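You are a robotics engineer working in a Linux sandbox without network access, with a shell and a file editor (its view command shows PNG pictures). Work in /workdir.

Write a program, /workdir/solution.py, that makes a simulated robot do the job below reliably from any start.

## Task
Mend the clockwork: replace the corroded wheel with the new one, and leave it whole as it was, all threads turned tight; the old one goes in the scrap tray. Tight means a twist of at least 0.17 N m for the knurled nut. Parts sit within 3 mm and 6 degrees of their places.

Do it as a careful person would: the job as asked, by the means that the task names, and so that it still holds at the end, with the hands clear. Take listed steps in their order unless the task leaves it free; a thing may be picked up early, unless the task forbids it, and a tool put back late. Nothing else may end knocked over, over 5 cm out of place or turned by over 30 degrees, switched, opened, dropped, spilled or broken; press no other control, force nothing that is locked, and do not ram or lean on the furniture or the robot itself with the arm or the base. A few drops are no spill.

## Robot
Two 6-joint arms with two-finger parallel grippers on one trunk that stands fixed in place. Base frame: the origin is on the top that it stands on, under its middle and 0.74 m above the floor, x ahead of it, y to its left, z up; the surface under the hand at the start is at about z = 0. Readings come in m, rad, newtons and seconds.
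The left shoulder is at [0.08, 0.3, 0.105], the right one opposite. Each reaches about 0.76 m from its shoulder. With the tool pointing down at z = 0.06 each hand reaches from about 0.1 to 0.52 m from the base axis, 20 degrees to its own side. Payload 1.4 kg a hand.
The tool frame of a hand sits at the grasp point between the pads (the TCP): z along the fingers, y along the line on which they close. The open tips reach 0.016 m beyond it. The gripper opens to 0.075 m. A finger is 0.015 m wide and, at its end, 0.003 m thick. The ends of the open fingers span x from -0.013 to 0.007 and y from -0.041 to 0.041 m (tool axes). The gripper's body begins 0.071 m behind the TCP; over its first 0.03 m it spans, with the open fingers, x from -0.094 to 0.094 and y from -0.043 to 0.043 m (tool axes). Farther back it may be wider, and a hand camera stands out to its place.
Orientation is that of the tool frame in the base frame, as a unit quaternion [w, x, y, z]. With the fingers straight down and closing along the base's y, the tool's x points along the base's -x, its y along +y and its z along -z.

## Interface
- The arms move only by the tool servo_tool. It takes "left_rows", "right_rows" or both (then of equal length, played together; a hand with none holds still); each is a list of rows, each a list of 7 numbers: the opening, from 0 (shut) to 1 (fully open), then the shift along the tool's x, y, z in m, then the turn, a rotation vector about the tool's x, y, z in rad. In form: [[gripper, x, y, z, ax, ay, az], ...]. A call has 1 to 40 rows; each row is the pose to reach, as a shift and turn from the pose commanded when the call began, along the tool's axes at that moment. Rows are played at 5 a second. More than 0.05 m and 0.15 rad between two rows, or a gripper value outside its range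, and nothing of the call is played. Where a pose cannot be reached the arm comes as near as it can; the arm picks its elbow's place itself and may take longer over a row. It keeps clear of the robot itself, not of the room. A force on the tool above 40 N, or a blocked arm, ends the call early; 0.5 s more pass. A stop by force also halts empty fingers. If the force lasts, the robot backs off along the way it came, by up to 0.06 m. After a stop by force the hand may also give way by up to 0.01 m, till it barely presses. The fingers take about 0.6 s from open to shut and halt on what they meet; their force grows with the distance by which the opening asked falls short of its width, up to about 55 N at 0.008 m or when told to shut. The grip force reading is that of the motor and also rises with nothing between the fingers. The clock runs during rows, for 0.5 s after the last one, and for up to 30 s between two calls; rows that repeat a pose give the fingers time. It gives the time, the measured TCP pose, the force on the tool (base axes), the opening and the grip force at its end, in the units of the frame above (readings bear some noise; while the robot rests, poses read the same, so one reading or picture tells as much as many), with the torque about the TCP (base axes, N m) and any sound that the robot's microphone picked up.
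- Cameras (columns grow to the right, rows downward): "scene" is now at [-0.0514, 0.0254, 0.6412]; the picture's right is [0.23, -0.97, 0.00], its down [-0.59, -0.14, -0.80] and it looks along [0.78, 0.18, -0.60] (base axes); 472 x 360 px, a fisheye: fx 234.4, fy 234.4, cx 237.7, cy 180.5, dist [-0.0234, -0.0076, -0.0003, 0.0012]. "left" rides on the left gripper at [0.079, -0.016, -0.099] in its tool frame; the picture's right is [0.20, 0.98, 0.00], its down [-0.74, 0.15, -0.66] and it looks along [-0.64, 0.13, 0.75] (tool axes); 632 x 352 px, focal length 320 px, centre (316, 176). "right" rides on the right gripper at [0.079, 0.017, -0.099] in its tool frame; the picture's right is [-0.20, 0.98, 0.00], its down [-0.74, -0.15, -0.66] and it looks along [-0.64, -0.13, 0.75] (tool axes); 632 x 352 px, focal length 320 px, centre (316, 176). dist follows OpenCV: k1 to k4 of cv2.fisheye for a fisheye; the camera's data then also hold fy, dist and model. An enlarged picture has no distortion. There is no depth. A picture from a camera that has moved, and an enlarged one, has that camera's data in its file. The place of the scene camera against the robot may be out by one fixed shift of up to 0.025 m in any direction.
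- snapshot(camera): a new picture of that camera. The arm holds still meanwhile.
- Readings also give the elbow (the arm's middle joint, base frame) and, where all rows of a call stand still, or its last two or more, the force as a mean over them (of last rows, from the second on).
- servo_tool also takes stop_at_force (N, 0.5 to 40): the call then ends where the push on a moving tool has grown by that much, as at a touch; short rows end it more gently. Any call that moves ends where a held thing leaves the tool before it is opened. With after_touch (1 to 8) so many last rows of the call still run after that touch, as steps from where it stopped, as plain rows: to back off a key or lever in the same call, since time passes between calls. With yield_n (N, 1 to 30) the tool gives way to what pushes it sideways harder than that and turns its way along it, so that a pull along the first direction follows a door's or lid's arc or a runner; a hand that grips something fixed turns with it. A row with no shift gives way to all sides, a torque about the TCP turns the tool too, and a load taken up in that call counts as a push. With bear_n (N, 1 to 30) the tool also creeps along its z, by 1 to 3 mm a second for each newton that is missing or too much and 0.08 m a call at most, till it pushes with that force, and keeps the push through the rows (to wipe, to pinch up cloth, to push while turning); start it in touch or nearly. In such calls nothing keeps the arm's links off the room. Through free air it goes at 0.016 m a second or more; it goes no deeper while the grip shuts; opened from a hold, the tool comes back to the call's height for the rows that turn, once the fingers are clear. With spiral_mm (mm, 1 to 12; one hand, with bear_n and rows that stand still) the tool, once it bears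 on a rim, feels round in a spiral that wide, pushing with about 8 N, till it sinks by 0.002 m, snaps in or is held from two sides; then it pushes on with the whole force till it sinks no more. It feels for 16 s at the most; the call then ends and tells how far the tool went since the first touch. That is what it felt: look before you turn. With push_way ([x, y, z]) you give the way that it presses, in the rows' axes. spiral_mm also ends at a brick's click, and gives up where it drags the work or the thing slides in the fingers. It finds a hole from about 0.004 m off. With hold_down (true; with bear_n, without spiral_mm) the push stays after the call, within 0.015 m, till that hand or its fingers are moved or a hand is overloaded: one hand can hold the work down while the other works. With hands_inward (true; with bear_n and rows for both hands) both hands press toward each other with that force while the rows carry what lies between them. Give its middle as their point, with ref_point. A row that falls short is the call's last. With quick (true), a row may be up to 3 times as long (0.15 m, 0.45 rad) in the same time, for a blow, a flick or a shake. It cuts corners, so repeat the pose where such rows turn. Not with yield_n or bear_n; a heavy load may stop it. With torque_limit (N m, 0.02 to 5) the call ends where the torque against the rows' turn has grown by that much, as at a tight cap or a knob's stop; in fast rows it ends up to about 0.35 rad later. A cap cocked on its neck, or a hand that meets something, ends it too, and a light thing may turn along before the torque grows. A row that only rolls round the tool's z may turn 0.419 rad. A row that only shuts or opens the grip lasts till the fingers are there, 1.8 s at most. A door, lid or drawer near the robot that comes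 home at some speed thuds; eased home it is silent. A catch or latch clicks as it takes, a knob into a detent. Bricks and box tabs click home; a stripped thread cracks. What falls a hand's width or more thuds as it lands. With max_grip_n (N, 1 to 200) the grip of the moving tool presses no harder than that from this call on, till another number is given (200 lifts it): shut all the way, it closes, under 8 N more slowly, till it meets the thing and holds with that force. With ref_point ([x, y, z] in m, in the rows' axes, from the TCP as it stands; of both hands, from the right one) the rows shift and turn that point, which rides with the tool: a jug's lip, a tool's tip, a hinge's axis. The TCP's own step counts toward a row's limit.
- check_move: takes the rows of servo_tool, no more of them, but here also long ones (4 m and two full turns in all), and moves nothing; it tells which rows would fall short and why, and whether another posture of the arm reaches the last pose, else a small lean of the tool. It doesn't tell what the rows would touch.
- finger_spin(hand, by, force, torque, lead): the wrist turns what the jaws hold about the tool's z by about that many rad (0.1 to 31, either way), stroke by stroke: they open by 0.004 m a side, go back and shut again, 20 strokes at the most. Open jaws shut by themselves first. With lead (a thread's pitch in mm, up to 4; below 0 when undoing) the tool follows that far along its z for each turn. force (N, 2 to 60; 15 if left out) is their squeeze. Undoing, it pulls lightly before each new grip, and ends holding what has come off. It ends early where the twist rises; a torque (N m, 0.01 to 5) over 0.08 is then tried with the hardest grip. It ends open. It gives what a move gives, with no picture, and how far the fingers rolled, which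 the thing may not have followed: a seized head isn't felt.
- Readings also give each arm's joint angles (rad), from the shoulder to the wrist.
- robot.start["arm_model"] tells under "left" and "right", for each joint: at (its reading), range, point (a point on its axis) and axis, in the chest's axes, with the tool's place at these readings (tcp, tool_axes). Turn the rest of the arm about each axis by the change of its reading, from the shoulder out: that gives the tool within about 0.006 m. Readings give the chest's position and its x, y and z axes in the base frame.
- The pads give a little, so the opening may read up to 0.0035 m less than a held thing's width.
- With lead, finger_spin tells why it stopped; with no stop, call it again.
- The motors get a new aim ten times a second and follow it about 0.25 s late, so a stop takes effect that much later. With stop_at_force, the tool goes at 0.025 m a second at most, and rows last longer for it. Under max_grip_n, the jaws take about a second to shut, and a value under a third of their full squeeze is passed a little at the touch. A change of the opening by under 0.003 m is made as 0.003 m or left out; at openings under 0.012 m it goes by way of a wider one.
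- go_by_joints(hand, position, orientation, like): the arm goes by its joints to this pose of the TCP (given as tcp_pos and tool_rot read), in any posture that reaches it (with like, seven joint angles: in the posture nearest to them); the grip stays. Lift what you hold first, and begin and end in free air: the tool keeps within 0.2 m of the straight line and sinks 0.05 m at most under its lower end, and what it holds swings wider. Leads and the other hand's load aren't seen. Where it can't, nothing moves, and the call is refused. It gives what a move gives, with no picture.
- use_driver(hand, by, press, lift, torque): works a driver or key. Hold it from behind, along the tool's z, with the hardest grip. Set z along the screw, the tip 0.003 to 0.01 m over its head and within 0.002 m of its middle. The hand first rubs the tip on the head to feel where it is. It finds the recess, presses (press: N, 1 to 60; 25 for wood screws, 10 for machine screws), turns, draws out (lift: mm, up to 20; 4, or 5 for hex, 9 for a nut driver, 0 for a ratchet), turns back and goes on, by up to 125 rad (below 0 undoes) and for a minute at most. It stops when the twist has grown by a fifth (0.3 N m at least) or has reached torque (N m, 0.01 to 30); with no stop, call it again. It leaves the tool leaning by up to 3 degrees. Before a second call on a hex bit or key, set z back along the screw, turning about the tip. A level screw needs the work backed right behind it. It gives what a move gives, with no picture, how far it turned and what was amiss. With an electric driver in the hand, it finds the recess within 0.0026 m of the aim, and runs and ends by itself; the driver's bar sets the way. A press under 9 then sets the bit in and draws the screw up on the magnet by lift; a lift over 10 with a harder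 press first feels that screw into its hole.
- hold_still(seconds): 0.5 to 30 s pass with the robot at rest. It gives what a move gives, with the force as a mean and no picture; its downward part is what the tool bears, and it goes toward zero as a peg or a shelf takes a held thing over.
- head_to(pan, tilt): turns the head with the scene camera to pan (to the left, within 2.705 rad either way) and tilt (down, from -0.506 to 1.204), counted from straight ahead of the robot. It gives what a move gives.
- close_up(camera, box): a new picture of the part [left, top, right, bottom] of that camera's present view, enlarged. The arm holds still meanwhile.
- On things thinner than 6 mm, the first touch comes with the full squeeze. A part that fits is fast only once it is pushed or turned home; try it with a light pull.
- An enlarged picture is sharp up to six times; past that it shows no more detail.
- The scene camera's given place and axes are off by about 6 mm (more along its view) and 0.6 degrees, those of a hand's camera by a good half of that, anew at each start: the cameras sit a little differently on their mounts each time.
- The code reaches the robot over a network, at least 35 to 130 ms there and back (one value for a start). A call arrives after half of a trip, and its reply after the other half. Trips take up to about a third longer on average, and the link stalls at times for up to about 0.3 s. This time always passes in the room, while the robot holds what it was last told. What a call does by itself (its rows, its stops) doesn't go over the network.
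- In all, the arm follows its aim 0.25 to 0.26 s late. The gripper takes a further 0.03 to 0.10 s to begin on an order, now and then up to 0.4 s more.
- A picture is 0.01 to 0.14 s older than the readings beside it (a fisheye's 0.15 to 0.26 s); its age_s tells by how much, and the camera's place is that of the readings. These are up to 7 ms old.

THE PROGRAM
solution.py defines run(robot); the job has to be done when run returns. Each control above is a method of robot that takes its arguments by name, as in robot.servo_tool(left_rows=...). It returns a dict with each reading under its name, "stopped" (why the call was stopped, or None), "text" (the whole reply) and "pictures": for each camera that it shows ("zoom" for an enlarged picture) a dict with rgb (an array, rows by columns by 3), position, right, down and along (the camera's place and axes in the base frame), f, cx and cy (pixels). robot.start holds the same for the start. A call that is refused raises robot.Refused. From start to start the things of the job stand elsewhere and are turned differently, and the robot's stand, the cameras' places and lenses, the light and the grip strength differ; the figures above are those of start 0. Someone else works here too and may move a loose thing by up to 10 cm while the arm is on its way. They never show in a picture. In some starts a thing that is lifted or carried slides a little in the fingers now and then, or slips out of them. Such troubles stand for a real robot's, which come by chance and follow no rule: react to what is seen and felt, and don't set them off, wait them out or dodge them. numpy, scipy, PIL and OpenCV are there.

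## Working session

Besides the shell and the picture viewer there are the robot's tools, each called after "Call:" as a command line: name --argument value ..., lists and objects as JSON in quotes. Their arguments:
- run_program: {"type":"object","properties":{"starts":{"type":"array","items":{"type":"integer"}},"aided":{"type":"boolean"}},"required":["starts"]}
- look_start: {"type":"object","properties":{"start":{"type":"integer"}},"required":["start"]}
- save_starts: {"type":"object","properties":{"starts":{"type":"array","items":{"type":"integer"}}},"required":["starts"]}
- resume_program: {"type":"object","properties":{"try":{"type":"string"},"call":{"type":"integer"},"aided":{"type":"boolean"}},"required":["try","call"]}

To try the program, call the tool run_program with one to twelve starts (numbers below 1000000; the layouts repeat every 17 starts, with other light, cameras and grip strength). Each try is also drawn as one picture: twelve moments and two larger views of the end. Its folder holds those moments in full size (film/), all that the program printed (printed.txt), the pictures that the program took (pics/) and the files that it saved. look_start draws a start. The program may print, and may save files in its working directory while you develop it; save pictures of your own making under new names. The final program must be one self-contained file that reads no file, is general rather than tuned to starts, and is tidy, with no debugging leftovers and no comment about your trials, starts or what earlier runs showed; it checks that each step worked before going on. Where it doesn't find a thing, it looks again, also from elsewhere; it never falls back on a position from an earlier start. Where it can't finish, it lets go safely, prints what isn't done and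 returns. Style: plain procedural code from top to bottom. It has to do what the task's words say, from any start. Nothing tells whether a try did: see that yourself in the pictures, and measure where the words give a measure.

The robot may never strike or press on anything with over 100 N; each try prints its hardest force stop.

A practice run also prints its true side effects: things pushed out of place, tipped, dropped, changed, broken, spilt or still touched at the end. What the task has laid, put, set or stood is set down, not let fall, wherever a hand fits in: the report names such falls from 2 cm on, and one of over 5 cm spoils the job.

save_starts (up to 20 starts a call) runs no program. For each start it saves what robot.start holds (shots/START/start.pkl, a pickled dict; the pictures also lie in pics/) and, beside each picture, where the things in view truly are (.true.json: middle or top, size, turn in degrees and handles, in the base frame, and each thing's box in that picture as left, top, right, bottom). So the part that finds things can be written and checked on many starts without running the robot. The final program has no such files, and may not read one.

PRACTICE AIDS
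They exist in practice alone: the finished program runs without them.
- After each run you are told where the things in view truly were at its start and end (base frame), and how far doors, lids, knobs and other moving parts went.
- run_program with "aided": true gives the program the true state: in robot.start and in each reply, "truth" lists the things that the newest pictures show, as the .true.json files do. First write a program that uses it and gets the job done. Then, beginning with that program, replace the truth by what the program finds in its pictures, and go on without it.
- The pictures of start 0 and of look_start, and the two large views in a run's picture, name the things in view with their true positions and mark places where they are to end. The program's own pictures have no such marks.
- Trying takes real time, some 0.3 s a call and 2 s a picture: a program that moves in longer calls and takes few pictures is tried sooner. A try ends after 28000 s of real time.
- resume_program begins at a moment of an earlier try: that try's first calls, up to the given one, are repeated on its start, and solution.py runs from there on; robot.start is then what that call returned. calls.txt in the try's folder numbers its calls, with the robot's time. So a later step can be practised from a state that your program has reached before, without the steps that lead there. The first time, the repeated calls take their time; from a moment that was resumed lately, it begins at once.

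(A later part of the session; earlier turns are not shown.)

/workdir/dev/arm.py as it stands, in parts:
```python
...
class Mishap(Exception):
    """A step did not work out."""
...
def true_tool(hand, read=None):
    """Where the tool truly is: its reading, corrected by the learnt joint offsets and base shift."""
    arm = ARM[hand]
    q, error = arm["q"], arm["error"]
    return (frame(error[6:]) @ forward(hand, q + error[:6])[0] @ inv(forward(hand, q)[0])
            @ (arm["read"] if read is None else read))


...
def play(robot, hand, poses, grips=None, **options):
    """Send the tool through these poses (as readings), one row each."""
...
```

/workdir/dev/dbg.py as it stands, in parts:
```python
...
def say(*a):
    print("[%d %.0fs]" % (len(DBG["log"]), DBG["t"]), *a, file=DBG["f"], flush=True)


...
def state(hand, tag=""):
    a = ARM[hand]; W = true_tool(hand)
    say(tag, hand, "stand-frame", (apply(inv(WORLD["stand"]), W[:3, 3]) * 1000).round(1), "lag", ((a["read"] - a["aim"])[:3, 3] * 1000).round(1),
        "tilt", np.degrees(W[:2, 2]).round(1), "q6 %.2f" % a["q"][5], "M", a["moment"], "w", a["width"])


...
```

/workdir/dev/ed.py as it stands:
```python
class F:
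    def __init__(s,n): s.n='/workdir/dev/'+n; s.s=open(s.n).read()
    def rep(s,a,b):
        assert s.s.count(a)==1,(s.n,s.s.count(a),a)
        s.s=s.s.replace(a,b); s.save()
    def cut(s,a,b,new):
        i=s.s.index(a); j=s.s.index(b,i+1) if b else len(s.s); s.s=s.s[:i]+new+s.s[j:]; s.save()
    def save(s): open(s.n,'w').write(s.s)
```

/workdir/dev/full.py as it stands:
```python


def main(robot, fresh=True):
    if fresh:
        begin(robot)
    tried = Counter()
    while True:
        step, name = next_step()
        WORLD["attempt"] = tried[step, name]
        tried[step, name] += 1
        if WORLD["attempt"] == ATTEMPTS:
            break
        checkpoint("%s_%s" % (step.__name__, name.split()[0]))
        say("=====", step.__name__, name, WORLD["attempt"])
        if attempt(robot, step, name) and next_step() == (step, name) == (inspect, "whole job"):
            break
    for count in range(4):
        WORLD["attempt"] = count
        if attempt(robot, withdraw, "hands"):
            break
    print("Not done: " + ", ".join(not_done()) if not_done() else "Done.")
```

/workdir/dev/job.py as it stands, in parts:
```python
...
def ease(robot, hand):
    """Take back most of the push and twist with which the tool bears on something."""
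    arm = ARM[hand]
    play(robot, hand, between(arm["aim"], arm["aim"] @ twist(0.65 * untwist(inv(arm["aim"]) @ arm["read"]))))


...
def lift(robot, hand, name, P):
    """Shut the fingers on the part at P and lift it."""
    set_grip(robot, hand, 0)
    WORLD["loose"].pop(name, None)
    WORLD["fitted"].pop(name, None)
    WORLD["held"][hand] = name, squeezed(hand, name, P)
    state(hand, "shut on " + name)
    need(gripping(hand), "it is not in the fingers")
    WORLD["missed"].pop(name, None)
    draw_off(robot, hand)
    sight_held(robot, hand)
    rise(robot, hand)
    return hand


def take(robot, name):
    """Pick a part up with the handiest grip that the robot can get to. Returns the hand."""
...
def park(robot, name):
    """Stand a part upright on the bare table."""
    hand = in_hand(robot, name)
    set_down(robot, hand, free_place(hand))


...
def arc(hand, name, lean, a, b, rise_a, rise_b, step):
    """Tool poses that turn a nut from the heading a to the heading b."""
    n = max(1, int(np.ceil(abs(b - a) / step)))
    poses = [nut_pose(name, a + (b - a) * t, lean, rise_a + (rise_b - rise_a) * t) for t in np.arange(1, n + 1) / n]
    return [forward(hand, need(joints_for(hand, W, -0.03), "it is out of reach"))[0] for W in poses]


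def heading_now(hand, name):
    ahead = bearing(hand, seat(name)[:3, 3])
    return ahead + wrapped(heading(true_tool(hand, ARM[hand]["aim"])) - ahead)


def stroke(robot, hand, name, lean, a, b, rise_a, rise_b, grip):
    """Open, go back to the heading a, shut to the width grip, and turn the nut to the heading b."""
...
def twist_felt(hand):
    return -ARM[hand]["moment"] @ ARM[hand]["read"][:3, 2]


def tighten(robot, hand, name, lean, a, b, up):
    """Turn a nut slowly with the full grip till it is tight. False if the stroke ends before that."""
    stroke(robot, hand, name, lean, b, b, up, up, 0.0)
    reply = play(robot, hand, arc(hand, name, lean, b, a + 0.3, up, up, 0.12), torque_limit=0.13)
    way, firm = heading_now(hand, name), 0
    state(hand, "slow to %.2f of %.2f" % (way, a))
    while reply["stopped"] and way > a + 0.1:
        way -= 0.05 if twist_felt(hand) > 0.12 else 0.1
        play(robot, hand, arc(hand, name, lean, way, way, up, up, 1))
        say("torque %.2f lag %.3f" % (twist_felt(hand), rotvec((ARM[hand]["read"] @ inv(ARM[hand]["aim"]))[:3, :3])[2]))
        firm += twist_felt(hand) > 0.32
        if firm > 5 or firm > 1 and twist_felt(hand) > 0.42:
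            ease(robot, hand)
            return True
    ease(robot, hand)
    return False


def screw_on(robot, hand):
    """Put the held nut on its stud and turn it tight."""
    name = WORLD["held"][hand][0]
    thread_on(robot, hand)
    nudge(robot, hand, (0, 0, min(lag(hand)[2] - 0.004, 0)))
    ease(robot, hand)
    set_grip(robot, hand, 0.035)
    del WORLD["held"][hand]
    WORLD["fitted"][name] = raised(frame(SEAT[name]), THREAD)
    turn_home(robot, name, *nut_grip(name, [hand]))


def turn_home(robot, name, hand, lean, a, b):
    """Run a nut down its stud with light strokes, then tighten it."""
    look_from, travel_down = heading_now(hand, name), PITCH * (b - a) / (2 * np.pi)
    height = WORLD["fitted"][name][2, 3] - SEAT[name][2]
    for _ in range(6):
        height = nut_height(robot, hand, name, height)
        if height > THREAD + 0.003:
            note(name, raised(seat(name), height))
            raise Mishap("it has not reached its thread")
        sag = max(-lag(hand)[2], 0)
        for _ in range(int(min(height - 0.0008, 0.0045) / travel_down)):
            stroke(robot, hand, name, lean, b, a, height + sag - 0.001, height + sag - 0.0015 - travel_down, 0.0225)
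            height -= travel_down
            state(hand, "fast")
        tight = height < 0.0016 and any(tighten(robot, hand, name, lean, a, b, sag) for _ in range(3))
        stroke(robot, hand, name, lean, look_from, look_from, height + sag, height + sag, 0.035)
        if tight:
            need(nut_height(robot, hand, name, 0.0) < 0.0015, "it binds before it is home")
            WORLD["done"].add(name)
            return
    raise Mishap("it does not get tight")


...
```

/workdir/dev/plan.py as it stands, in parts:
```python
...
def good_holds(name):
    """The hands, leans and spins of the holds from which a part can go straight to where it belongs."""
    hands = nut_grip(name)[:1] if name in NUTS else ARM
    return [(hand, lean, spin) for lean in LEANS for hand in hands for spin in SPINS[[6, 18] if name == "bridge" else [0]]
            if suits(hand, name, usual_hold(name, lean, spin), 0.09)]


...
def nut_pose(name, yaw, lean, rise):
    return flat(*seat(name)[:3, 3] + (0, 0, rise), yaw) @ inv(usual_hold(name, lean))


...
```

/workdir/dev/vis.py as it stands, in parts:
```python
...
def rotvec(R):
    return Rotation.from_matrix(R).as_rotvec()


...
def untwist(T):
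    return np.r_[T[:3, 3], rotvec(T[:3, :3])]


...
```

```bash
cd /workdir/dev && cat plan.py
```

```text
# ---------------------------------------------------------------- choosing a hand, a grip and a place

TRAVEL_Z = 0.14
LEANS = (0.0, 0.15, 0.3, 0.45, 0.6, -0.3)
SPINS = np.arange(24) * np.pi / 12


def wrapped(angle):
    return (angle + np.pi) % (2 * np.pi) - np.pi


def yaw_of(T):
    return np.arctan2(T[1, 0], T[0, 0])


def heading(W):
    """The way that the camera of a tool at W looks."""
    return np.arctan2(-W[0, 1], W[1, 1])


def from_base(hand, p):
    return np.asarray(p)[..., :2] - ARM[hand]["point"][0][:2]


def bearing(hand, p):
    return np.arctan2(*from_base(hand, p)[::-1])


def distance(hand, p):
    return np.linalg.norm(from_base(hand, p), axis=-1)


def raised(W, by):
    return frame((0, 0, by)) @ W


def backed(W, by):
    return W @ frame((0, 0, -by))


def by_attempt(choices):
    """The choices in an order that begins with another one at each attempt."""
    k = WORLD["attempt"] % len(choices)
    return choices[k:] + choices[:k]


def seat(name):
    return WORLD["stand"] @ frame(SEAT[name])


def goal_of(name):
    return WORLD["tray"] if name == "old wheel" else seat(name)


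def lowest(name, P):
    return apply(P, SHAPE[name]["surface"])[:, 2].min()


def opening(name):
    return SHAPE[name]["width"] + 0.014


def on_pin(name, P):
    return np.linalg.norm((P - seat(name))[:2, 3]) < 0.005


def on_stand(P):
    return np.all(np.abs(apply(inv(WORLD["stand"]) @ P, MIDDLE[:3, 3])[:2]) < (0.115, 0.065))


def buried(name):
    """Whether a part that has fallen into the movement lies under parts that can be taken off."""
    own = apply(WORLD["loose"][name], SHAPE[name]["surface"])
    for other in {*WORLD["fitted"]} - {"barrel"}:
        points = apply(WORLD["stand"] @ WORLD["fitted"][other], SHAPE[other]["surface"])
        near = np.linalg.norm((points - own.mean(0))[:, :2], axis=1) < SHAPE[name]["radius"] + 0.025 * (other == "bridge")
        if np.any(near & (points[:, 2] > own[:, 2].max())):
            return True
    return False


def clearance(name, P):
    """How far a part that stands at P has to rise to be free."""
    return seat(name)[2, 3] + SHAPE[name]["pin"] + 0.006 - lowest(name, P) if on_pin(name, P) else 0.03


def overhead(hand, W, z=TRAVEL_Z, margin=0.04):
    """The pose W at height z, leant outward as little as the arm needs to reach it, or None."""
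    x, y = unit(from_base(hand, W[:3, 3]))
    for lean in np.arange(0, 0.65, 0.1):
        H = frame((W[0, 3], W[1, 3], z), rot((y * lean, -x * lean, 0)) @ W[:3, :3])
        if hand in WORLD["held"]:
            name, B = WORLD["held"][hand]
            H = raised(H, max(0.11 - lowest(name, H @ B), 0))
        if joints_for(hand, H, margin) is not None:
            return H
    return None


def short_of(hand, W, back):
    """The pose W drawn back along the fingers. Once these are clear of the part it may lean, if the arm needs that."""
    W = backed(W, back)
    return W if back < 0.04 else need(overhead(hand, W, W[2, 3]), "it is out of reach")


def in_the_way(name, P):
    """Points on and under the stand and the other parts, which the gripper has to clear to take that part at P."""
    things = [(part, WORLD["stand"] @ B) for part, B in movement_parts(name)]
    things += [(SHAPE[other], Q) for other, Q in WORLD["loose"].items() if other != name]
    points = np.vstack([apply(Q, part["surface"]) for part, Q in things]
                       + [apply(WORLD["stand"], oblong(0.11, 0.06, 0.026, 30, 16)[:, :3])])
    apart = np.linalg.norm(points[:, :2] - P[:2, 3], axis=1)
    own = SHAPE[name]["radius"] + 0.002 if on_pin(name, P) else 0.0
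    points = np.vstack([points[(apart > own) & (apart < 0.2)] - (0, 0, down) for down in (0, 0.02, 0.04, 0.06)])
    return points[points[:, 2] > lowest(name, P) + 0.002]


def clutter(P):
    """Points over the places near a part at P where the table is taken up by things of unknown height."""
    cells = GRID[::5, ::5][~(WORLD["bare"] | taken_up(0.015))[::5, ::5]]
    cells = cells[np.linalg.norm(cells - P[:2, 3], axis=1) < 0.2]
    return np.vstack([np.c_[cells, np.full(len(cells), z)] for z in (0.015, 0.045, 0.11)])


def touches(W, width, points):
    """How many of the points lie in or close to the gripper, open by that width, at W."""
    x, y, z = apply(inv(W), points).T
    up = 0.018 - z
    fingers = (up > 0) & (x < 0.012) & (x > -0.0135 - 0.87 * up) & (np.abs(y) < width / 2 + 0.007 + 0.35 * up)
    return np.sum(fingers & (z > -0.063) | (z <= -0.063) & (np.abs(x) < 0.105) & (np.abs(y) < 0.055))


def lowest_corner(W, width):
    corners = np.array([(0.005, width / 2 + 0.003, 0.016), (-0.0085, width / 2 + 0.003, 0.016), (0.105, 0.055, -0.063),
                        (-0.105, 0.055, -0.063)])
    return apply(W, np.r_[corners, corners * (1, -1, 1)])[:, 2].min()


def cramped(hand, W):
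    """Whether a low tool at W would meet the foot of its own arm or the trunk."""
    p = W[:3, 3] - ARM[hand]["error"][6:]
    aside = ARM[hand]["side"] * wrapped(heading(W) - bearing(hand, p))
    foot = 0.105 if 0.5 < aside < 1.0 else 0.16 if abs(aside) > 0.75 else 0.19
    trunk = 0.115 if -0.1 < aside < 1.0 else 0.15
    return p[2] < 0.09 and (distance(hand, p) < foot or np.linalg.norm(p[:2]) < trunk)


def usual_hold(name, lean, spin=0.0, under=False):
    """Pose of a part in the tool's frame when it is taken with that lean, by its top or by its underside."""
    grasp = frame((0, 0, SHAPE[name]["pads"][under]), rot((np.pi * under, 0, 0)))
    return inv(grasp @ pointing((0, 0, 0.004 * min(abs(lean), 0.6)), spin, lean) @ frame((0.002, 0, -0.01)))


def in_reach(hand, name, P, W, margin):
    """Whether the arm gets down to the tool pose W, and up from there with the part that is at P."""
    return (all(joints_for(hand, raised(W, up), margin) is not None for up in (clearance(name, P), 0))
            and overhead(hand, W) is not None)


def tool_for(hand, name, P, B, margin=0.04, ways=None):
    """A tool pose within reach at which the part, held at B, stands at P, or None. Round parts may head any of the ways."""
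    if distance(hand, P[:3, 3]) > 0.57:
        return None
    if ways is None:
        asides = np.array(by_attempt([0, 0.4, -0.4, 0.8, -0.8]) + [1.2, -1.2, 1.6, -1.6])
        ways = bearing(hand, P[:3, 3]) + ARM[hand]["side"] * asides
    points = in_the_way(name, P)
    for spin in [0.0] if name == "bridge" else ways - heading(P @ inv(B)):
        W = flat(*P[:3, 3], spin) @ frame(-P[:3, 3]) @ P @ inv(B)
        if not cramped(hand, W) and not touches(W, opening(name), points) and in_reach(hand, name, P, W, margin):
            return W
    return None


def tool_below(hand, P):
    """The tool pose, headed about as the tool now is, at which the part that it holds stands at P."""
    name, B = WORLD["held"][hand]
    ways = heading(true_tool(hand)) + np.array([0, 0.15, -0.15, 0.3, -0.3, 0.5, -0.5])
    return need(tool_for(hand, name, P, B, 0.02, ways), "the place is out of reach")


def suits(hand, name, B, margin):
    """Whether a part that is held at B can go straight to where it belongs."""
    if B[2, 2] > -0.75 or name == "bridge" and abs(B[1, 0]) < 0.95:
        return False
    return tool_for(hand, name, goal_of(name), B, margin) is not None


def good_holds(name):
    """The hands, leans and spins of the holds from which a part can go straight to where it belongs."""
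    hands = nut_grip(name)[:1] if name in NUTS else ARM
    return [(hand, lean, spin) for lean in LEANS for hand in hands for spin in SPINS[[6, 18] if name == "bridge" else [0]]
            if suits(hand, name, usual_hold(name, lean, spin), 0.09)]


def grips(name, P):
    """The hands and tool poses within reach for taking a part at P, the handiest first."""
    good, hard, soft, floor = good_holds(name), in_the_way(name, P), clutter(P), lowest(name, P)
    rng, options = np.random.default_rng(WORLD["attempt"]), []
    for under, lean, spin in product((False, True), LEANS + (1.07, -1.07) * (name in NUTS), SPINS):
        W = P @ inv(usual_hold(name, lean, spin, under))
        if W[2, 2] > -0.55 or lowest_corner(W, opening(name)) < floor or under and name == "bridge" and abs(np.sin(spin)) > 0.3:
            continue
        touched = touches(W, opening(name), hard)
        missed = sum(np.linalg.norm(untwist(inv(W) @ M) * (25, 25, 25, 1, 1, 1)) < 0.6 for M in WORLD["missed"].get(name, ()))
        cost = (np.arccos(-W[2, 2].clip(-1)) ** 2 + lean ** 2 + 0.5 * under + 1.5 * (touched > 0) + 0.02 * touched + 0.3 * missed
                + min(0.002 * touches(W, opening(name), soft), 0.1) + 0.08 * WORLD["attempt"] * rng.random())
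        for hand in ARM:
            far, aside = distance(hand, P[:3, 3]), wrapped(heading(W) - bearing(hand, P[:3, 3]))
            relay = under or (hand, lean, spin * (name == "bridge")) not in good
            if far < 0.6:
                options.append((cost + 0.06 * aside ** 2 + 0.3 * cramped(hand, W) + 0.8 * relay
                                + 0.5 * max(far, distance(hand, goal_of(name)[:3, 3])), hand, W))
    options.sort(key=lambda option: option[0])
    return ((hand, W) for _, hand, W in options if in_reach(hand, name, P, W, 0.07))


def footprint(name):
    """Circles (x, radius) that cover a part."""
    if name == "bridge":
        return [(0.0, 0.04)] + [(x, 0.014) for x in (-0.09, -0.065, -0.04, 0.04, 0.065, 0.09)]
    return [(0.0, SHAPE[name]["radius"])]


def way_out(name):
    """The level step that takes a loose part farthest from what hems it in."""
    P = WORLD["loose"][name]
    points = np.vstack([in_the_way(name, P), clutter(P), (1, 1, 0)])[:, :2]
    circles = [(apply(P @ MIDDLE, (x, 0, 0)), r) for x, r in footprint(name)]
    steps = 0.035 * np.c_[np.cos(SPINS), np.sin(SPINS), 0 * SPINS]
    merit = 0.004 * WORLD["attempt"] * np.random.default_rng(WORLD["attempt"]).random(len(steps))
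    for k, t in product(range(len(steps)), (0.15, 0.3, 0.6, 1.0)):
        gaps = [np.linalg.norm(points - (middle + t * steps[k])[:2], axis=1).min() - r for middle, r in circles]
        merit[k] += min(*gaps, 0.025) - 0.02 * abs(P[0, 3] + steps[k, 0] - 0.27)
    return steps[merit.argmax()]


def fingertips(name, step):
    """The hands and tool poses within reach that put shut fingers on top of a loose part to drag it, the best first."""
    P = WORLD["loose"][name]
    own, points, options = apply(P, SHAPE[name]["surface"]), in_the_way(name, P), []
    own = own[np.linalg.norm(own - P[:3, 3], axis=1) < 0.04]
    top = own[own[:, 2] > own[:, 2].max() - 0.0015].mean(0)
    for hand, lean, way in product(ARM, LEANS, SPINS):
        W = pointing(top, way, lean) @ frame((0.002, 0, -0.016))
        touched = sum(touches(frame(t * step) @ W, 0.0, points) for t in (0, 0.5, 1))
        options.append((0.05 * touched + lean ** 2 + 0.06 * wrapped(way - bearing(hand, top)) ** 2 + distance(hand, top), hand, W))
    options.sort(key=lambda option: option[0])
    return ((hand, W) for _, hand, W in options
            if in_reach(hand, name, P, W, 0.07) and joints_for(hand, frame(step) @ W, 0.07) is not None)


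def under_parts(margin):
    """Mask of the cells that the loose parts cover."""
    mask = np.zeros(GRID.shape[:2], bool)
    for name, P in WORLD["loose"].items():
        for x, r in footprint(name):
            mask |= np.linalg.norm(GRID - apply(P @ MIDDLE, (x, 0, 0))[:2], axis=2) < r + margin
    return mask


def taken_up(margin):
    """Mask of the cells that the stand and the loose parts cover."""
    local = apply(inv(WORLD["stand"]), np.dstack([GRID, np.zeros(GRID.shape[:2])]))
    return (np.abs(local[..., :2]) < np.add((0.115, 0.065), margin)).all(2) | under_parts(margin)


def stance(name, B):
    """How a part that is held at B is set on the table: level, or if held side on, so tilted that it tips level."""
    if abs(B[2, 2]) > 0.75:
        return np.eye(4) if B[2, 2] < 0 else raised(FLIP, -lowest(name, FLIP))
    return inv(usual_hold(name, 0.5 * np.sign(B[0, 2] * B[2, 2]), 0.0, bool(B[2, 2] > 0))) @ B


def room_in(mask, spots):
    """How far each of the spots is from the edge of a mask of the table."""
    room = cv2.distanceTransform(np.pad(mask, 1).astype(np.uint8), cv2.DIST_L2, 5) * CELL
    i, j = np.clip(np.round((spots - GRID[0, 0]) / CELL).astype(int) + 1, 0, np.array(room.shape) - 1).T
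    return room[i, j]


def free_place(hand):
    """A pose on the bare table for the part in this hand, from which it can be brought to where it belongs."""
    name, B = WORLD["held"][hand]
    bare = WORLD["bare"] & ~taken_up(0.0) & (np.linalg.norm(GRID - WORLD["tray"][:2, 3], axis=2) > 0.08)
    known = WORLD["bare"] | taken_up(0.015)
    spots = GRID[::6, ::6].reshape(-1, 2)
    out, radius, options = from_base(hand, spots), distance(hand, spots), []
    inner = np.min([distance(other, spots) for other in ARM] + [np.linalg.norm(spots, axis=1)], 0)
    for turn in (0, 0.5, -0.5, 1, -1, 1.5, -1.5) if name == "bridge" else (0,):
        way = np.arctan2(out[:, 1], out[:, 0]) + turn
        yaw = way - heading(inv(B))
        gap = np.min([room_in(bare, spots + x * np.c_[np.cos(yaw), np.sin(yaw)]) - r for x, r in footprint(name)], 0)
        round_hand = room_in(known, spots + 0.055 * np.c_[np.cos(way), np.sin(way)])
        cost = (np.linalg.norm(spots - goal_of(name)[:2, 3], axis=1) + 6 * np.maximum(0.035 - gap, 0) + 0.02 * abs(turn)
                + 3 * np.maximum(0.055 - round_hand, 0) + 2 * np.maximum(radius - 0.34, 0)
                + 3 * np.maximum(0.24 - inner, 0) + 3 * np.maximum(spots[:, 0] - 0.36, 0))
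        options += list(np.c_[cost, spots, yaw][(gap > 0.016) & (radius < 0.44) & (inner > 0.18)])
    good, places = good_holds(name)[:4], []
    for _, x, y, yaw in sorted(options, key=lambda option: option[0])[:400]:
        P = flat(x, y, 0, yaw) @ stance(name, B)
        if tool_for(hand, name, P, B, 0.12) is not None:
            places.append(P)
            if any(tool_for(other, name, flat(x, y, 0, yaw), usual_hold(name, lean, spin), 0.12) is not None
                   for other, lean, spin in good):
                return P
    return need(next(iter(places), None), "there is no room to set it down")


def nut_pose(name, yaw, lean, rise):
    return flat(*seat(name)[:3, 3] + (0, 0, rise), yaw) @ inv(usual_hold(name, lean))


def nut_grip(name, hands=("left", "right")):
    """The hand, the lean and the range of headings that give the longest strokes on a nut."""
    P, best = seat(name), (0.0, None)
    for hand in hands:
        ahead, far = bearing(hand, P[:3, 3]), distance(hand, P[:3, 3])
        for lean in LEANS[:4] if far < 0.52 else ():
            span = 0.0
            while span < 1.99 and all(joints_for(hand, nut_pose(name, ahead + s, lean, rise), margin) is not None
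                                      for s, rise, margin in ((span + 0.1, 0.02, 0.01), (-span - 0.1, 0.008, 0.05))):
                span += 0.1
            if span - lean - far > best[0] and tool_for(hand, name, P, usual_hold(name, lean), 0.07) is not None:
                best = (span - lean - far, (hand, lean, ahead - span, ahead + span))
            if span > 1.7:
                break
    return need(best[1], "it is out of reach")


def vantages(point):
    """The hands and tool poses from which their cameras see a point on the table."""
    for hand in sorted(ARM, key=lambda hand: distance(hand, point)):
        for aside in by_attempt([0.0, 0.8, -0.8, 1.5, -1.5]) if distance(hand, point) < 0.62 else ():
            way = bearing(hand, point) + aside * ARM[hand]["side"]
            out = from_base(hand, point) - 0.04 * np.array([np.cos(way), np.sin(way)])
            p = np.minimum(ARM[hand]["point"][0][:2] + unit(out) * min(np.linalg.norm(out), 0.35), (0.35, 1))
            W = overhead(hand, pointing((*p, 0), np.arctan2(*(point[:2] - p)[::-1])))
            if W is not None:
                yield hand, W


def meeting(giver, taker):
    """A level tool pose at which one hand holds out a part, top first, so that the other can take it, or None."""
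    name, B = WORLD["held"][giver]
    side = ARM[giver]["side"]
    for yaw in by_attempt([0.0, 0.15, -0.15]) + [0.3, -0.3, 0.45, -0.45, 0.6, -0.6]:
        R = (pointing((0, 0, 0), yaw - side * np.pi / 2, np.pi / 2) @ flat(0, 0, 0, side * np.pi / 2))[:3, :3]
        G = frame((0.22, 0.02 * side, 0.22), tipping(R @ B[:3, 2], R[:, 2]) @ R)
        W = crosswise(name, G @ B)
        if all(joints_for(hand, T, 0.12) is not None for hand, T in ((giver, G), (taker, W), (taker, backed(W, 0.07)))):
            return G
    return None


def crosswise(name, P):
    """The tool pose, camera below, that takes by its top a part which is held out at P."""
    return P @ inv(usual_hold(name, 0.0, np.arctan2(P[2, 1], P[2, 0])))
```

```bash
cd /workdir/dev && cat arm.py shapes.py
```

```text
# ---------------------------------------------------------------- the arms

JOINTS = [0, 1, 3, 4, 5, 6]

# For each hand: its arm's model, its newest readings, the pose that it was last sent to (aim), how its camera sits on
# it (mount), and the errors of its joints and its base as the pictures have shown them (error, with covariance P).
ARM = {}

# The poses of the stand and the tray, and the record of the parts: fitted (with their poses on the stand), missing (from
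# such poses), loose (with their poses in the room) or held (by hand, with their poses in the tool's frame); also where
# each was last seen, and the tool poses at which the fingers have missed it.
WORLD = {}


class Mishap(Exception):
    """A step did not work out."""


def need(thing, complaint):
    """Hand on a thing that the step cannot do without, or end the step if it is None or false."""
    if thing is None or thing is False or thing is np.False_:
        raise Mishap(complaint)
    return thing


def tool_reading(reply, hand):
    return frame(reply[hand + "_tcp_pos"], Rotation.from_quat(np.roll(reply[hand + "_tool_rot"], -1)).as_matrix())


def take_readings(reply):
    for hand, arm in ARM.items():
        q = np.array(reply[hand + "_joint angles"])[JOINTS]
        moved = np.abs(q - arm["q"])
        if moved.max() > 0.002:
            arm["P"][:6, :6] += np.diag(np.minimum(0.0015 + 0.03 * moved, 0.006) ** 2)
        arm.update(q=q, read=tool_reading(reply, hand), width=reply[hand + "_grip_width"],
                   moment=np.array(reply[hand + "_moment"]))
    return reply


def set_up_arms(start):
    for hand in ("left", "right"):
        model, chest = start["arm_model"][hand], np.array(start["chest position"])
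        home = frame(model["tcp"] + chest, Rotation.from_matrix(np.array(model["tool_axes"]).T).as_matrix())
        pic = start["pictures"][hand]
        mount = inv(tool_reading(start, hand)) @ view_of(pic)["pose"]
        ARM[hand] = {"at": np.array(model["at"])[JOINTS], "range": np.array(model["range"])[JOINTS],
                     "point": np.array(model["point"])[JOINTS] + chest, "axis": unit(np.array(model["axis"])[JOINTS]),
                     "home": home, "side": 1 if hand == "left" else -1, "resting": False, "known": False,
                     "q": np.array(model["at"])[JOINTS], "grip": 1.0, "aim": tool_reading(start, hand),
                     "told mount": mount, "mount": mount, "error": np.zeros(9),
                     "lens": (pic["f"], np.array([pic["cx"], pic["cy"]]), pic["rgb"].shape[:2]),
                     "P": np.diag(np.r_[np.radians([1.5, 1.2, 1.2, 2, 2, 2]), 0.011, 0.011, 0.002] ** 2)}
    take_readings(start)


def forward(hand, q):
    """Pose of the tool at the joint angles q, and its Jacobian in base axes."""
    arm = ARM[hand]
    T, points, axes = np.eye(4), [], []
    for point, axis, angle in zip(arm["point"], arm["axis"], q - arm["at"]):
        points.append(apply(T, point))
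        axes.append(T[:3, :3] @ axis)
        R = rot(axis * angle)
        T = T @ frame(point - R @ point, R)
    T = T @ arm["home"]
    return T, np.vstack([np.cross(axes, T[:3, 3] - points).T, np.transpose(axes)])


def true_tool(hand, read=None):
    """Where the tool truly is: its reading, corrected by the learnt joint offsets and base shift."""
    arm = ARM[hand]
    q, error = arm["q"], arm["error"]
    return (frame(error[6:]) @ forward(hand, q + error[:6])[0] @ inv(forward(hand, q)[0])
            @ (arm["read"] if read is None else read))


def joints_for(hand, W, margin=0.02):
    """Joint readings that truly bring the tool to W, or None if it is out of reach."""
    arm = ARM[hand]
    W = frame(-arm["error"][6:]) @ W
    d = W[:3, 3] - 0.15 * W[:3, 2] - arm["point"][0]
    q = arm["at"].copy()
    q[0] = np.arctan2(d[1], d[0]) * arm["axis"][0][2]
    R = forward(hand, q)[0][:3, :3].T @ W[:3, :3]
    q[5] = np.clip(np.arctan2(R[1, 0] - R[0, 1], R[0, 0] + R[1, 1]) * arm["axis"][5] @ arm["home"][:3, 2], -2, 2)
    lo, hi = arm["range"][:, 0] + margin + arm["error"][:6], arm["range"][:, 1] - margin + arm["error"][:6]
    lo[2] = 0.35
    scale = np.array([1, 1, 1, 0.2, 0.2, 0.2])
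    for _ in range(25):
        T, J = forward(hand, q)
        e = np.r_[W[:3, 3] - T[:3, 3], rotvec(W[:3, :3] @ T[:3, :3].T)] * scale
        if np.linalg.norm(e) < 2e-5:
            return q - arm["error"][:6]
        J = J * scale[:, None]
        step = np.linalg.solve(J.T @ J + 1e-5 * np.eye(6), J.T @ e)
        q = np.clip(q + step * min(1.0, 0.5 / np.abs(step).max()), lo, hi)
    return None


def reading_for(hand, W):
    """The reading at which the tool truly stands at W, for a W near its present pose."""
    arm = ARM[hand]
    q = arm["q"].copy()
    offset = inv(forward(hand, q)[0]) @ arm["read"]
    goal = frame(-arm["error"][6:]) @ W @ inv(offset)
    for _ in range(8):
        T, J = forward(hand, q + arm["error"][:6])
        e = np.r_[goal[:3, 3] - T[:3, 3], rotvec(goal[:3, :3] @ T[:3, :3].T)]
        q = q + np.linalg.solve(J.T @ J + 1e-6 * np.eye(6), J.T @ e)
    return forward(hand, q)[0] @ offset


def pointing(p, yaw, lean=0.0):
    """Tool pose at p, fingers down, camera looking toward yaw, finger tips leant that way by lean."""
    return frame(p, rot((0, 0, yaw)) @ rot((0, np.pi - lean, 0)))


def hold_here(robot, hand, reply):
    """Send the tool to where it is, so that its aim is known again."""
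    ARM[hand]["aim"] = ARM[hand]["read"]
    take_readings(robot.go_by_joints(hand=hand, position=list(map(float, reply[hand + "_tcp_pos"])),
                                     orientation=list(map(float, reply[hand + "_tool_rot"])),
                                     like=list(map(float, reply[hand + "_joint angles"]))))


def rows_for(hand, poses, grips):
    return {hand + "_rows": [[float(g), *map(float, untwist(inv(ARM[hand]["aim"]) @ W))] for g, W in zip(grips, poses)]}


def play(robot, hand, poses, grips=None, **options):
    """Send the tool through these poses (as readings), one row each."""
    arm = ARM[hand]
    grips = [arm["grip"]] * len(poses) if grips is None else grips
    reply = take_readings(robot.servo_tool(**rows_for(hand, poses, grips), **options))
    arm.update(aim=arm["read"] if reply["stopped"] else poses[-1], grip=grips[-1], resting=False)
    if "out of reach" in reply["text"]:
        hold_here(robot, hand, reply)
        raise Mishap("the arm fell short")
    need(not reply["stopped"] or "torque_limit" in options and "torque" in reply["stopped"], "the arm was stopped")
    return reply


def between(A, B, step=0.03, turn=0.13):
    d = untwist(inv(A) @ B)
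    n = int(max(1, np.ceil(np.linalg.norm(d[:3]) / step), np.ceil(np.linalg.norm(d[3:]) / turn)))
    return [A @ twist(d * i / n) for i in range(1, n + 1)]


def move(robot, hand, W, step=0.03, width=None, **options):
    """Straight move to the true pose W nearby."""
    poses = between(ARM[hand]["aim"], reading_for(hand, W), step)
    return play(robot, hand, poses, None if width is None else [width / 0.075] * len(poses), **options)


def swing_path(hand, W):
    """Readings on the way to the true pose W, joint by joint at an even height."""
    q0, q1 = ARM[hand]["q"], need(joints_for(hand, W, 0.0), "it is out of reach")
    A, B = forward(hand, q0)[0], forward(hand, q1)[0]
    path = [forward(hand, q0 + t * (q1 - q0))[0] for t in np.linspace(0, 1, 41)]
    for t, T in zip(np.linspace(0, 1, 41), path):
        T[2, 3] = max(T[2, 3], A[2, 3] + t * (B[2, 3] - A[2, 3]))
    d = np.array([untwist(inv(a) @ b) for a, b in zip(path, path[1:])])
    cost = np.r_[0, np.cumsum(np.maximum(np.linalg.norm(d[:, :3], axis=1) / 0.04,
                                         np.linalg.norm(d[:, 3:], axis=1) / 0.24))]
    poses = []
    for c in np.linspace(0, cost[-1], int(np.ceil(cost[-1] + 1e-6)) + 1)[1:]:
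        i = min(np.searchsorted(cost, c, side="right") - 1, 39)
        poses.append(path[i] @ twist(d[i] * (c - cost[i]) / max(cost[i + 1] - cost[i], 1e-9)))
    return poses


def swing(robot, hand, W, width=None):
    """Longer move through free air to the true pose W."""
    poses = swing_path(hand, W)
    for i in range(0, len(poses), 40):
        part = poses[i:i + 40]
        reply = play(robot, hand, part, None if width is None else [width / 0.075] * len(part), quick=True)
    return reply


def passable(robot, hand, poses, width):
    """Whether the robot finds that it can swing to the first of these true poses and go on through the others."""
    path = swing_path(hand, poses[0])[::-2][::-1] + [forward(hand, joints_for(hand, W, 0.0))[0] for W in poses[1:]]
    return "every row is in reach" in robot.check_move(**rows_for(hand, path, [width / 0.075] * len(path)))["text"]


def set_grip(robot, hand, width, rows=1, **options):
    return play(robot, hand, [ARM[hand]["aim"]] * rows, [width / 0.075] * rows, **options)


# ---------------------------------------------------------------- looking with a hand

def blank(view, Q):
    """Mark what lies behind these points, given in the camera's frame, as not seen."""
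    cv2.fillConvexPoly(view["free"], cv2.convexHull(np.round(pixels(view, Q)).astype(np.int32)), 0)


def look(robot, hand, point=None, size=None):
    """A picture of the hand's camera, enlarged to a field of that size round a point if a size is given."""
    arm = ARM[hand]
    if size is None:
        view = view_of(robot.snapshot(camera=hand)["pictures"][hand])
    else:
        f, centre, (h, w) = arm["lens"]
        Q = apply(inv(true_tool(hand) @ arm["mount"]), point)
        half = np.array([w, h]) / h * np.clip(f * size / Q[2], h / 6, h) / 2
        u = np.clip(Q[:2] / Q[2] * f + centre, half, (w, h) - half)
        box = [float(x) for x in (*(u - half), *(u + half))]
        view = view_of(robot.close_up(camera=hand, box=box)["pictures"]["zoom"])
    view["read"] = view["pose"] @ inv(arm["told mount"])
    for hull in finger_hulls(arm["width"]):
        blank(view, apply(inv(arm["mount"]), hull))
    view["free"] = cv2.erode(view["free"], np.ones((5, 5), np.uint8))
    return view


def camera_pose(hand, view):
    return true_tool(hand, view["read"]) @ ARM[hand]["mount"]


def calibrate_camera(hand, pic):
    """Find from the outline of the open fingers how the camera truly sits on the hand."""
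    arm = ARM[hand]
    found = fit(view_of(pic), [(shape([finger_edges(0.075)]), np.eye(4))], inv(arm["told mount"]),
                spread(0.004, 0.01), tries=24)
    arm["mount"] = inv(found["pose"])


def movement_parts(but=None):
    return [(SHAPE["stand"], np.eye(4))] + [(SHAPE[name]["plain"] if name in NUTS else SHAPE[name], B)
                                            for name, B in WORLD["fitted"].items() if name != but]


def fitted_parts(camera, but):
    """The shapes of the stand and the parts on it, with their poses in a camera's frame."""
    return [(part, inv(camera) @ WORLD["stand"] @ B) for part, B in movement_parts(but)]


def held_part(hand):
    if hand not in WORLD["held"]:
        return []
    name, B = WORLD["held"][hand]
    return [(SHAPE[name], inv(ARM[hand]["mount"]) @ B)]


def error_jacobian(hand, S):
    """How the pose S, as the hand's camera sees it, twists with the arm's errors."""
    T, J = forward(hand, ARM[hand]["q"] + ARM[hand]["error"][:6])
    J = np.c_[J, np.eye(6, 3)]
    J[:3] += np.cross(J[3:].T, S[:3, 3] - T[:3, 3] - ARM[hand]["error"][6:]).T
    return -np.kron(np.eye(2), S[:3, :3].T) @ J


def sight_stand(hand, view):
    """Learn the arm's present error from where the stand shows in its camera. False if it doesn't show."""
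    arm, S = ARM[hand], WORLD["stand"]
    G = error_jacobian(hand, S)
    T0 = inv(camera_pose(hand, view)) @ S
    for extra, tries in ((0.0, 6 if arm["known"] else 150), (1.0, 100)):
        P = arm["P"] + extra * np.diag(np.r_[np.radians(np.full(6, 0.7)), 0.005, 0.005, 0.0005] ** 2)
        C = G @ P @ G.T
        found = fit(view, movement_parts(), T0, C, held_part(hand), tries)
        if found["score"] > 0.52:
            break
    trace("stand", hand, view, found, movement_parts(), held_part(hand), T0)
    if found["score"] < min(0.35 + 10 * np.linalg.norm((found["pose"] - T0)[:3, 3]), 0.45) or found["count"] < 30:
        return False
    K = P @ G.T @ np.linalg.inv(C)
    for _ in range(4):
        arm["error"] = arm["error"] + K @ untwist(inv(S) @ camera_pose(hand, view) @ found["pose"])
    arm.update(P=P - K @ (C - found["cov"]) @ K.T, known=True)
    return True


def fit_part(view, name, T0, C, others=(), tries=6):
    """Fit a part that is expected at T0 in the camera's frame; if it fits poorly, try it turned about its axis."""
    parts, turns = [(SHAPE[name], np.eye(4))], SHAPE[name]["turns"]
    found = fit(view, parts, T0, C, others, tries, turns if len(turns) <= 4 else (0.0,))
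    if found["score"] < 0.6:
        again = fit(view, parts, T0, C, others, max(tries // 2, 60 // len(turns)), turns)
        found = max(found, again, key=lambda found: found["merit"])
    trace(name, "", view, found, parts, others, T0)
    return found


def in_axes(C, R):
    """The covariance C of a pose, given along the axes of a frame that is turned by R."""
    return np.kron(np.eye(2), R.T) @ C @ np.kron(np.eye(2), R)


def field(name):
    return None if name == "bridge" else 2.4 * SHAPE[name]["radius"] + 0.004


def gripping(hand):
    return abs(ARM[hand]["width"] - SHAPE[WORLD["held"][hand][0]]["width"] + 0.0013) < 0.0035


def sight_held(robot, hand, needed=True):
    """See how the part sits between the fingers."""
    arm, (name, B) = ARM[hand], WORLD["held"][hand]
    need(gripping(hand), "it is not in the fingers")
    view = look(robot, hand, apply(true_tool(hand) @ B, (0, 0, 0.01)), field(name))
    for slid in (1, 2.5, 5):
        C = in_axes(spread(np.array([0.0012 * slid, 0.0007 * slid ** 0.5, 0.0012 * slid]), (1, 2.5 * slid, 3)), B[:3, :3])
        found = fit_part(view, name, inv(arm["mount"]) @ B, C, tries=int(4 * slid ** 2))
        if found["score"] > 0.55:
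            break
    if found["score"] > (0.36 if name in NUTS else 0.45):
        WORLD["held"][hand] = name, arm["mount"] @ found["pose"]
    else:
        need(not needed, "it doesn't show in the fingers")
    return view


def sight_part(robot, hand, name, P, shift, tilt):
    """Where a part that is expected at P, give or take that shift and tilt, stands for this hand, or None."""
    size = None if name == "bridge" else field(name) + 4 * shift
    view = look(robot, hand, apply(P, (0, 0, 0.01)), size)
    camera = camera_pose(hand, view)
    C = spread(np.array([shift, shift, 0.6 * shift]), (tilt, tilt, 4))
    found = fit_part(view, name, inv(camera) @ P, C, fitted_parts(camera, name), 6 if shift < 0.004 else 40)
    return camera @ found["pose"] if found["score"] > 0.46 and found["count"] > 25 else None


# ---------------------------------------------------------------- the parts (metres, each in its own frame)

# Where the parts sit in the frame of the stand, whose x runs along the bridge toward the escape wheel.
SEAT = {"barrel": (-0.040, 0.012, 0.032), "old wheel": (-0.009, -0.0121, 0.039), "new wheel": (-0.009, -0.0121, 0.039),
        "third wheel": (0.0234, 0.0062, 0.046), "escape wheel": (0.0532, -0.0093, 0.053), "bridge": (0.0, 0.0, 0.082),
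        "first nut": (-0.088, 0.0, 0.085), "second nut": (0.088, 0.0, 0.085)}
NUTS = ("first nut", "second nut")
PITCH, THREAD = 0.001, 0.0068
POSTS = [SEAT[name][:2] for name in NUTS]
ARBORS = [SEAT[name] for name in ("new wheel", "third wheel", "escape wheel")]


def shape(edges, cyls=(), boxes=(), under=None, **more):
    """Edges are points with tangents, as seen from above and from under it. The solids are upright cylinders (x, y,
    radius, foot, top, number of points on each flank) and centred boxes (half length, half width, foot, top)."""
    return {"edges": np.vstack(edges), "under": np.vstack(under or edges), "cyls": list(cyls), "boxes": list(boxes),
            "surface": surface(cyls, boxes), **more}


def disc(r, z, teeth, holes, circle=0.0, hole=0.0, saw=False):
    """The edges of a wheel's teeth, and of the holes that stand on a circle within them."""
    def at(k, depth):
        return (r - depth) * np.cos(2 * np.pi * k / teeth), (r - depth) * np.sin(2 * np.pi * k / teeth), z
    edges = [ring(hole, z, circle * np.cos(a), circle * np.sin(a), int(8 + 2400 * hole))
             for a in np.linspace(0, 2 * np.pi, holes, endpoint=False)]
    for k in range(teeth):
        edges += ([line(at(k + 0.2, 0), at(k + 1, 0.0021), 3)] if saw else
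                  [line(at(k + 0.15, 0), at(k + 0.45, 0), 1), line(at(k + 0.6, 0.0021), at(k + 1, 0.0021), 1)])
    return edges


def wheel(r, teeth, holes, *more):
    hub = [ring(0.007, 0.025, n=24), ring(0.0028, 0.025, n=12)]
    pinion = [ring(0.0062, 0, n=20), ring(0.0027, 0, n=12)]
    cyls = [(0, 0, r - 0.0012, 0.008, 0.011, 0), (0, 0, 0.007, 0.011, 0.025, 6), (0, 0, 0.006, 0, 0.008, 0)]
    return shape(hub + disc(r, 0.011, teeth, holes, *more), cyls, under=pinion + disc(r, 0.008, teeth, holes, *more),
                 plain=shape([hub[0][::2], ring(r - 0.001, 0.011)], cyls, under=[pinion[0][::2], ring(r - 0.001, 0.008)]),
                 marks=shape(hub, [(*c[:5], 0) for c in cyls], under=pinion),
                 search=(1.1, 130, 1, 15), radius=r, width=0.014, pads=(0.0195, 0.0002), pin=0.022,
                 turns=np.arange(0, 2 * np.pi / np.gcd(teeth, holes), 0.13))


def nut():
    top, foot = [ring(0.00335, 0.013, n=20), ring(0.0112, 0.013, n=44)], [ring(0.00335, 0, n=20), ring(0.0083, 0, n=36)]
    knurl = [zigzag(0.01253, 0.01203, z, 32) for z in (0.0045, 0.0124)]
    rims = [ring(0.0122, z, n=24) for z in (0.0045, 0.0124)]
    cyls = [(0, 0, 0.012, 0.0045, 0.0124, 0), (0, 0, 0.0112, 0.0124, 0.013, 0), (0, 0, 0.0083, 0, 0.0045, 0)]
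    return shape(top + knurl, cyls, under=foot + knurl,
                 plain=shape(rims + [top[0][::2]], [(*cyls[0][:5], 3)] + cyls[1:], under=rims + [e[::2] for e in foot]),
                 marks=shape(top[:1], cyls, under=foot),
                 search=(1.65, 170, 1, 13), radius=0.0125, width=0.025, pads=(0.0095, 0.0045), pin=0.0113,
                 turns=np.arange(4) * np.pi / 64)


def bridge():
    face, back = [ring(0.0252, 0.016, n=60)], [ring(0.0262, 0.003, n=60)]
    hands = ([line((s * 0.001, 0.002, 0.0165), (s * 0.001, 0.018, 0.0165), 8) for s in (-1, 1)]
             + [line((0.002, s * 0.0013, 0.0165), (0.0125, s * 0.0013, 0.0165), 6) for s in (-1, 1)])
    bar = [[oblong(0.0999, 0.0119, z, 50, 8)] + [ring(0.0036, z, x, y, 12) for x, y in POSTS] for z in (0.0028, 0.0)]
    solids = [(0, 0, 0.027, 0.003, 0.0145, 4)], [(0.0999, 0.0119, 0, 0.0028)]
    rims = [ring(0.0268, z, n=32) for z in (0.003, 0.0148)]
    strip = oblong(0.0999, 0.0119, 0.0015, 20, 4)
    return shape(face + hands + bar[0], *solids, under=back + rims[1:] + bar[1],
                 plain=shape([rims[1][::2], strip], solids[0], under=[rims[0][::2], strip]),
                 marks=shape(face, *solids, under=back),
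                 search=(0.8, 22, 36, 8), radius=0.027, width=0.054, pads=(0.0125, 0.0055), pin=0.0143, turns=(0, np.pi))


# Of a part that is handled: plain is its rough outline; marks are the edges that tell its top from its underside; width
# is its width between the pads; pads tells how high up they take it from above and from below; pin is how far its pin
# rises above its seat; turns are the turns about its axis that are tried in a fit; search is the greatest tilt, the
# numbers of tilts and of spins, and the radius in pixels with which it is looked for.
SHAPE = {
    "stand": shape([oblong(0.0999, 0.0499, 0.0267, 60, 30), oblong(0.1101, 0.0598, 0.0215, 30, 16)]
                   + [ring(0.002, 0.0963, x, y, 10) for x, y in POSTS]
                   + [ring(0.0015, z + 0.022, x, y, 8) for x, y, z in ARBORS],
                   [(x, y, 0.0057, 0.027, 0.082, 16) for x, y in POSTS] + [(x, y, 0.003, 0.082, 0.0955, 0) for x, y in POSTS]
                   + [(x, y, 0.0025, z, z + 0.021, 5) for x, y, z in ARBORS]
                   + [(x, y, 0.0046, 0.027, z, 4) for x, y, z in ARBORS]),
    "bridge": bridge(), "first nut": nut(), "second nut": nut(), "barrel": wheel(0.032, 64, 0),
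    "old wheel": wheel(0.03, 56, 4, 0.017, 0.0068), "new wheel": wheel(0.03, 56, 4, 0.017, 0.0068),
    "third wheel": wheel(0.026, 48, 5, 0.015, 0.0049), "escape wheel": wheel(0.021, 24, 6, 0.0125, 0.0022, True)}
MIDDLE = frame((0, 0, 0.009))
FLIP = frame((0, 0, 0.0185), rot((np.pi, 0, 0)))


def finger_edges(width):
    E = []
    for s in (-1, 1):
        def at(x, y, z):
            return x, s * (width / 2 + y), z
        E += [line(at(0.0045, 0.00295, 0.0153), at(0.00495, 0.0074, -0.0113), 16),
              line(at(0.00495, 0.0074, -0.0113), at(0.0051, 0.0172, -0.035), 12),
              line(at(0.0045, 0.0003, 0.016), at(0.0045, 0.0017, 0.016), 4),
              line(at(0.0035, 0.0, 0.016), at(-0.0081, 0.0, 0.0153), 8),
              line(at(-0.0081, 0.0, 0.0153), at(-0.0382, 0.0011, -0.02), 16)]
    return np.vstack(E)


def finger_hulls(width):
    tip = [(0.005, 0, 0.0165), (0.005, 0.003, 0.016), (-0.0085, 0, 0.016), (-0.0085, 0.003, 0.016)]
    waist = [(0.005, 0, -0.0113), (0.005, 0.0075, -0.0113), (-0.031, 0, -0.0113), (-0.031, 0.0075, -0.0113)]
    root = [(0.007, 0, -0.06), (0.007, 0.03, -0.06), (-0.075, 0, -0.06), (-0.075, 0.03, -0.06)]
    return [(np.array(h) + (0, width / 2, 0)) * (1, s, 1) for h in (tip + waist, waist + root) for s in (-1, 1)]
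```

```bash
cd /workdir/dev && python3 - <<'EOF'
from ed import F
f=F('job.py')
f.cut('def tighten(robot', 'def screw_on(', '''def stands_firm(robot, hand, name, lean, last, up, enough):
    """Turn the gripped nut on in small steps, at most to the heading last. Whether its twist grew to enough."""
    way, firm, tight = heading_now(hand, name), 0, False
    while way > last and not tight:
        way -= 0.05 if twist_felt(hand) > 0.12 else 0.1
        play(robot, hand, arc(hand, name, lean, way, way, up, up, 1))
        say("torque %.2f lag %.3f" % (twist_felt(hand), rotvec((ARM[hand]["read"] @ inv(ARM[hand]["aim"]))[:3, :3])[2]))
        firm += twist_felt(hand) > 0.32
        tight = firm > 5 or firm > 1 and twist_felt(hand) > enough
    ease(robot, hand)
    return tight


def tighten(robot, hand, name, lean, a, b, up):
    """One stroke with the full grip. The nut is tight if it stands firm at two headings, as a snagged finger does not."""
    stroke(robot, hand, name, lean, b, b, up, up, 0.0)
    say("grip height %.1f" % (1e3 * (true_tool(hand) - nut_pose(name, b, lean, 0))[2, 3]))
    reply = play(robot, hand, arc(hand, name, lean, b, a + 0.3, up, up, 0.12), torque_limit=0.13)
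    way = heading_now(hand, name)
    state(hand, "slow to %.2f of %.2f" % (way, a))
    if not stands_firm(robot, hand, name, lean, a + 0.1 if reply["stopped"] else way, up, 0.42):
        return False
    way = min(way + 0.9, b) if way < b - 0.6 else max(way - 0.9, a + 0.7)
    stroke(robot, hand, name, lean, way, way, up, up, 0.0)
    say("again, grip height %.1f" % (1e3 * (true_tool(hand) - nut_pose(name, way, lean, 0))[2, 3]))
    return stands_firm(robot, hand, name, lean, max(way - 0.8, a + 0.1), up, 0.32)


''')
f.rep('any(tighten(robot, hand, name, lean, a, b, sag) for _ in range(3))','any(tighten(robot, hand, name, lean, a, b, sag + 0.002) for _ in range(3))')
f.rep('''            return hand
        park(robot, name)
    raise Mishap("no hand''','''            return hand
        say("unsuited", name, hand, untwist(WORLD["held"][hand][1]), good_holds(name))
        park(robot, name)
    raise Mishap("no hand''')
EOF
cat dbg.py | head -75; ./mk full.py; ls ../runs | tail -20
```

```text
import pickle, time, os
np.set_printoptions(precision=4, suppress=True, linewidth=170)
DBG = {"n": 0, "f": open("trace.txt", "w"), "log": [], "t": 0}


def say(*a):
    print("[%d %.0fs]" % (len(DBG["log"]), DBG["t"]), *a, file=DBG["f"], flush=True)


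def trace(tag, hand, view, found, parts, others, T0):
    DBG["n"] += 1
    im = view["rgb"].copy()
    im[view["free"] == 0] = im[view["free"] == 0] // 2 + np.array([0, 0, 50], np.uint8)
    E = seen_edges(view, parts, found["pose"], others)
    for p in pixels(view, apply(found["pose"], E[:, :3])):
        cv2.circle(im, tuple(np.round(p * 16).astype(int)), 10, (255, 0, 0), -1, cv2.LINE_AA, 4)
    cv2.putText(im, "%s %.2f" % (tag, found["score"]), (3, 28), 0, 0.45, (255, 255, 0), 1)
    cv2.imwrite("v%03d.jpg" % DBG["n"], im[:, :, ::-1], [cv2.IMWRITE_JPEG_QUALITY, 92])
    D = inv(T0) @ found["pose"]
    ref = inv(T0)[:3, 3] + 0.13 * inv(T0)[:3, 2] if tag == "stand" else np.zeros(3)
    say("v%03d" % DBG["n"], tag, hand, "s %.2f n %d" % (found["score"], found["count"]), "d", ((apply(D, ref) - ref) * 1000).round(1), np.degrees(rotvec(D[:3, :3])).round(1))
    pickle.dump({"tag": tag, "hand": hand, "call": len(DBG["log"]), "found": found, "T0": T0, "others": others, "parts": parts, "free": np.packbits(view["free"]),
                 "png": cv2.imencode(".png", view["rgb"])[1], "pic": DBG.get("pic"), "ARM": ARM, "WORLD": WORLD}, open("v%03d.pkl" % DBG["n"], "wb"))


class Log:
    def __init__(s, robot):
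        s.r = robot; s.start = robot.start; s.Refused = robot.Refused

    def __getattr__(s, name):
        f = getattr(s.r, name)

        def g(**k):
            t = time.time(); r = f(**k)
            rr = {a: b for a, b in r.items() if a != 'pictures'}
            rr['pictures'] = {c: {a: b for a, b in p.items() if a != 'rgb'} for c, p in r.get('pictures', {}).items()}
            if rr['pictures']: DBG["pic"] = list(rr['pictures'].values())[0]
            DBG["log"].append((len(DBG["log"]) + 1, name, k, rr, time.time() - t)); DBG["t"] = r.get("time_s", DBG["t"])
            if r["stopped"]: say("STOPPED", name, r["stopped"])
            extra = [l for l in r["text"].split("\n") if not l.startswith(("left_", "right_", "time_s", "chest", "head pan", "left joints", "right joints"))]
            if extra and name not in ("snapshot", "close_up"): say(name, " | ".join(extra))
            return r
        return g


def state(hand, tag=""):
    a = ARM[hand]; W = true_tool(hand)
    say(tag, hand, "stand-frame", (apply(inv(WORLD["stand"]), W[:3, 3]) * 1000).round(1), "lag", ((a["read"] - a["aim"])[:3, 3] * 1000).round(1),
        "tilt", np.degrees(W[:2, 2]).round(1), "q6 %.2f" % a["q"][5], "M", a["moment"], "w", a["width"])


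def checkpoint(name):
    pickle.dump((ARM, WORLD), open("ck_%d_%s.pkl" % (len(DBG["log"]), name), "wb"))


def restore(path):
    a, w = pickle.load(open(path, "rb")); ARM.update(a); WORLD.update(w)


def run(robot):
    try:
        main(Log(robot))
    finally:
        pickle.dump(DBG["log"], open("log.pkl", "wb"))


def restore_v(robot, path):
    d = pickle.load(open(path, "rb")); ARM.update(d["ARM"]); WORLD.update(d["WORLD"])
    if "left_tcp_pos" in robot.start:
        take_readings(robot.start)
        for a in ARM.values(): a["aim"] = a["read"]; a["grip"] = a["width"] / 0.075
031_start143
032_start134
033_start135
034_start135
035_start143
036_start150
036_start151
036_start152
036_start153
036_start154
036_start155
036_start156
036_start157
036_start158
036_start159
036_start160
036_start161
037_start157
038_start157
039_start157
```

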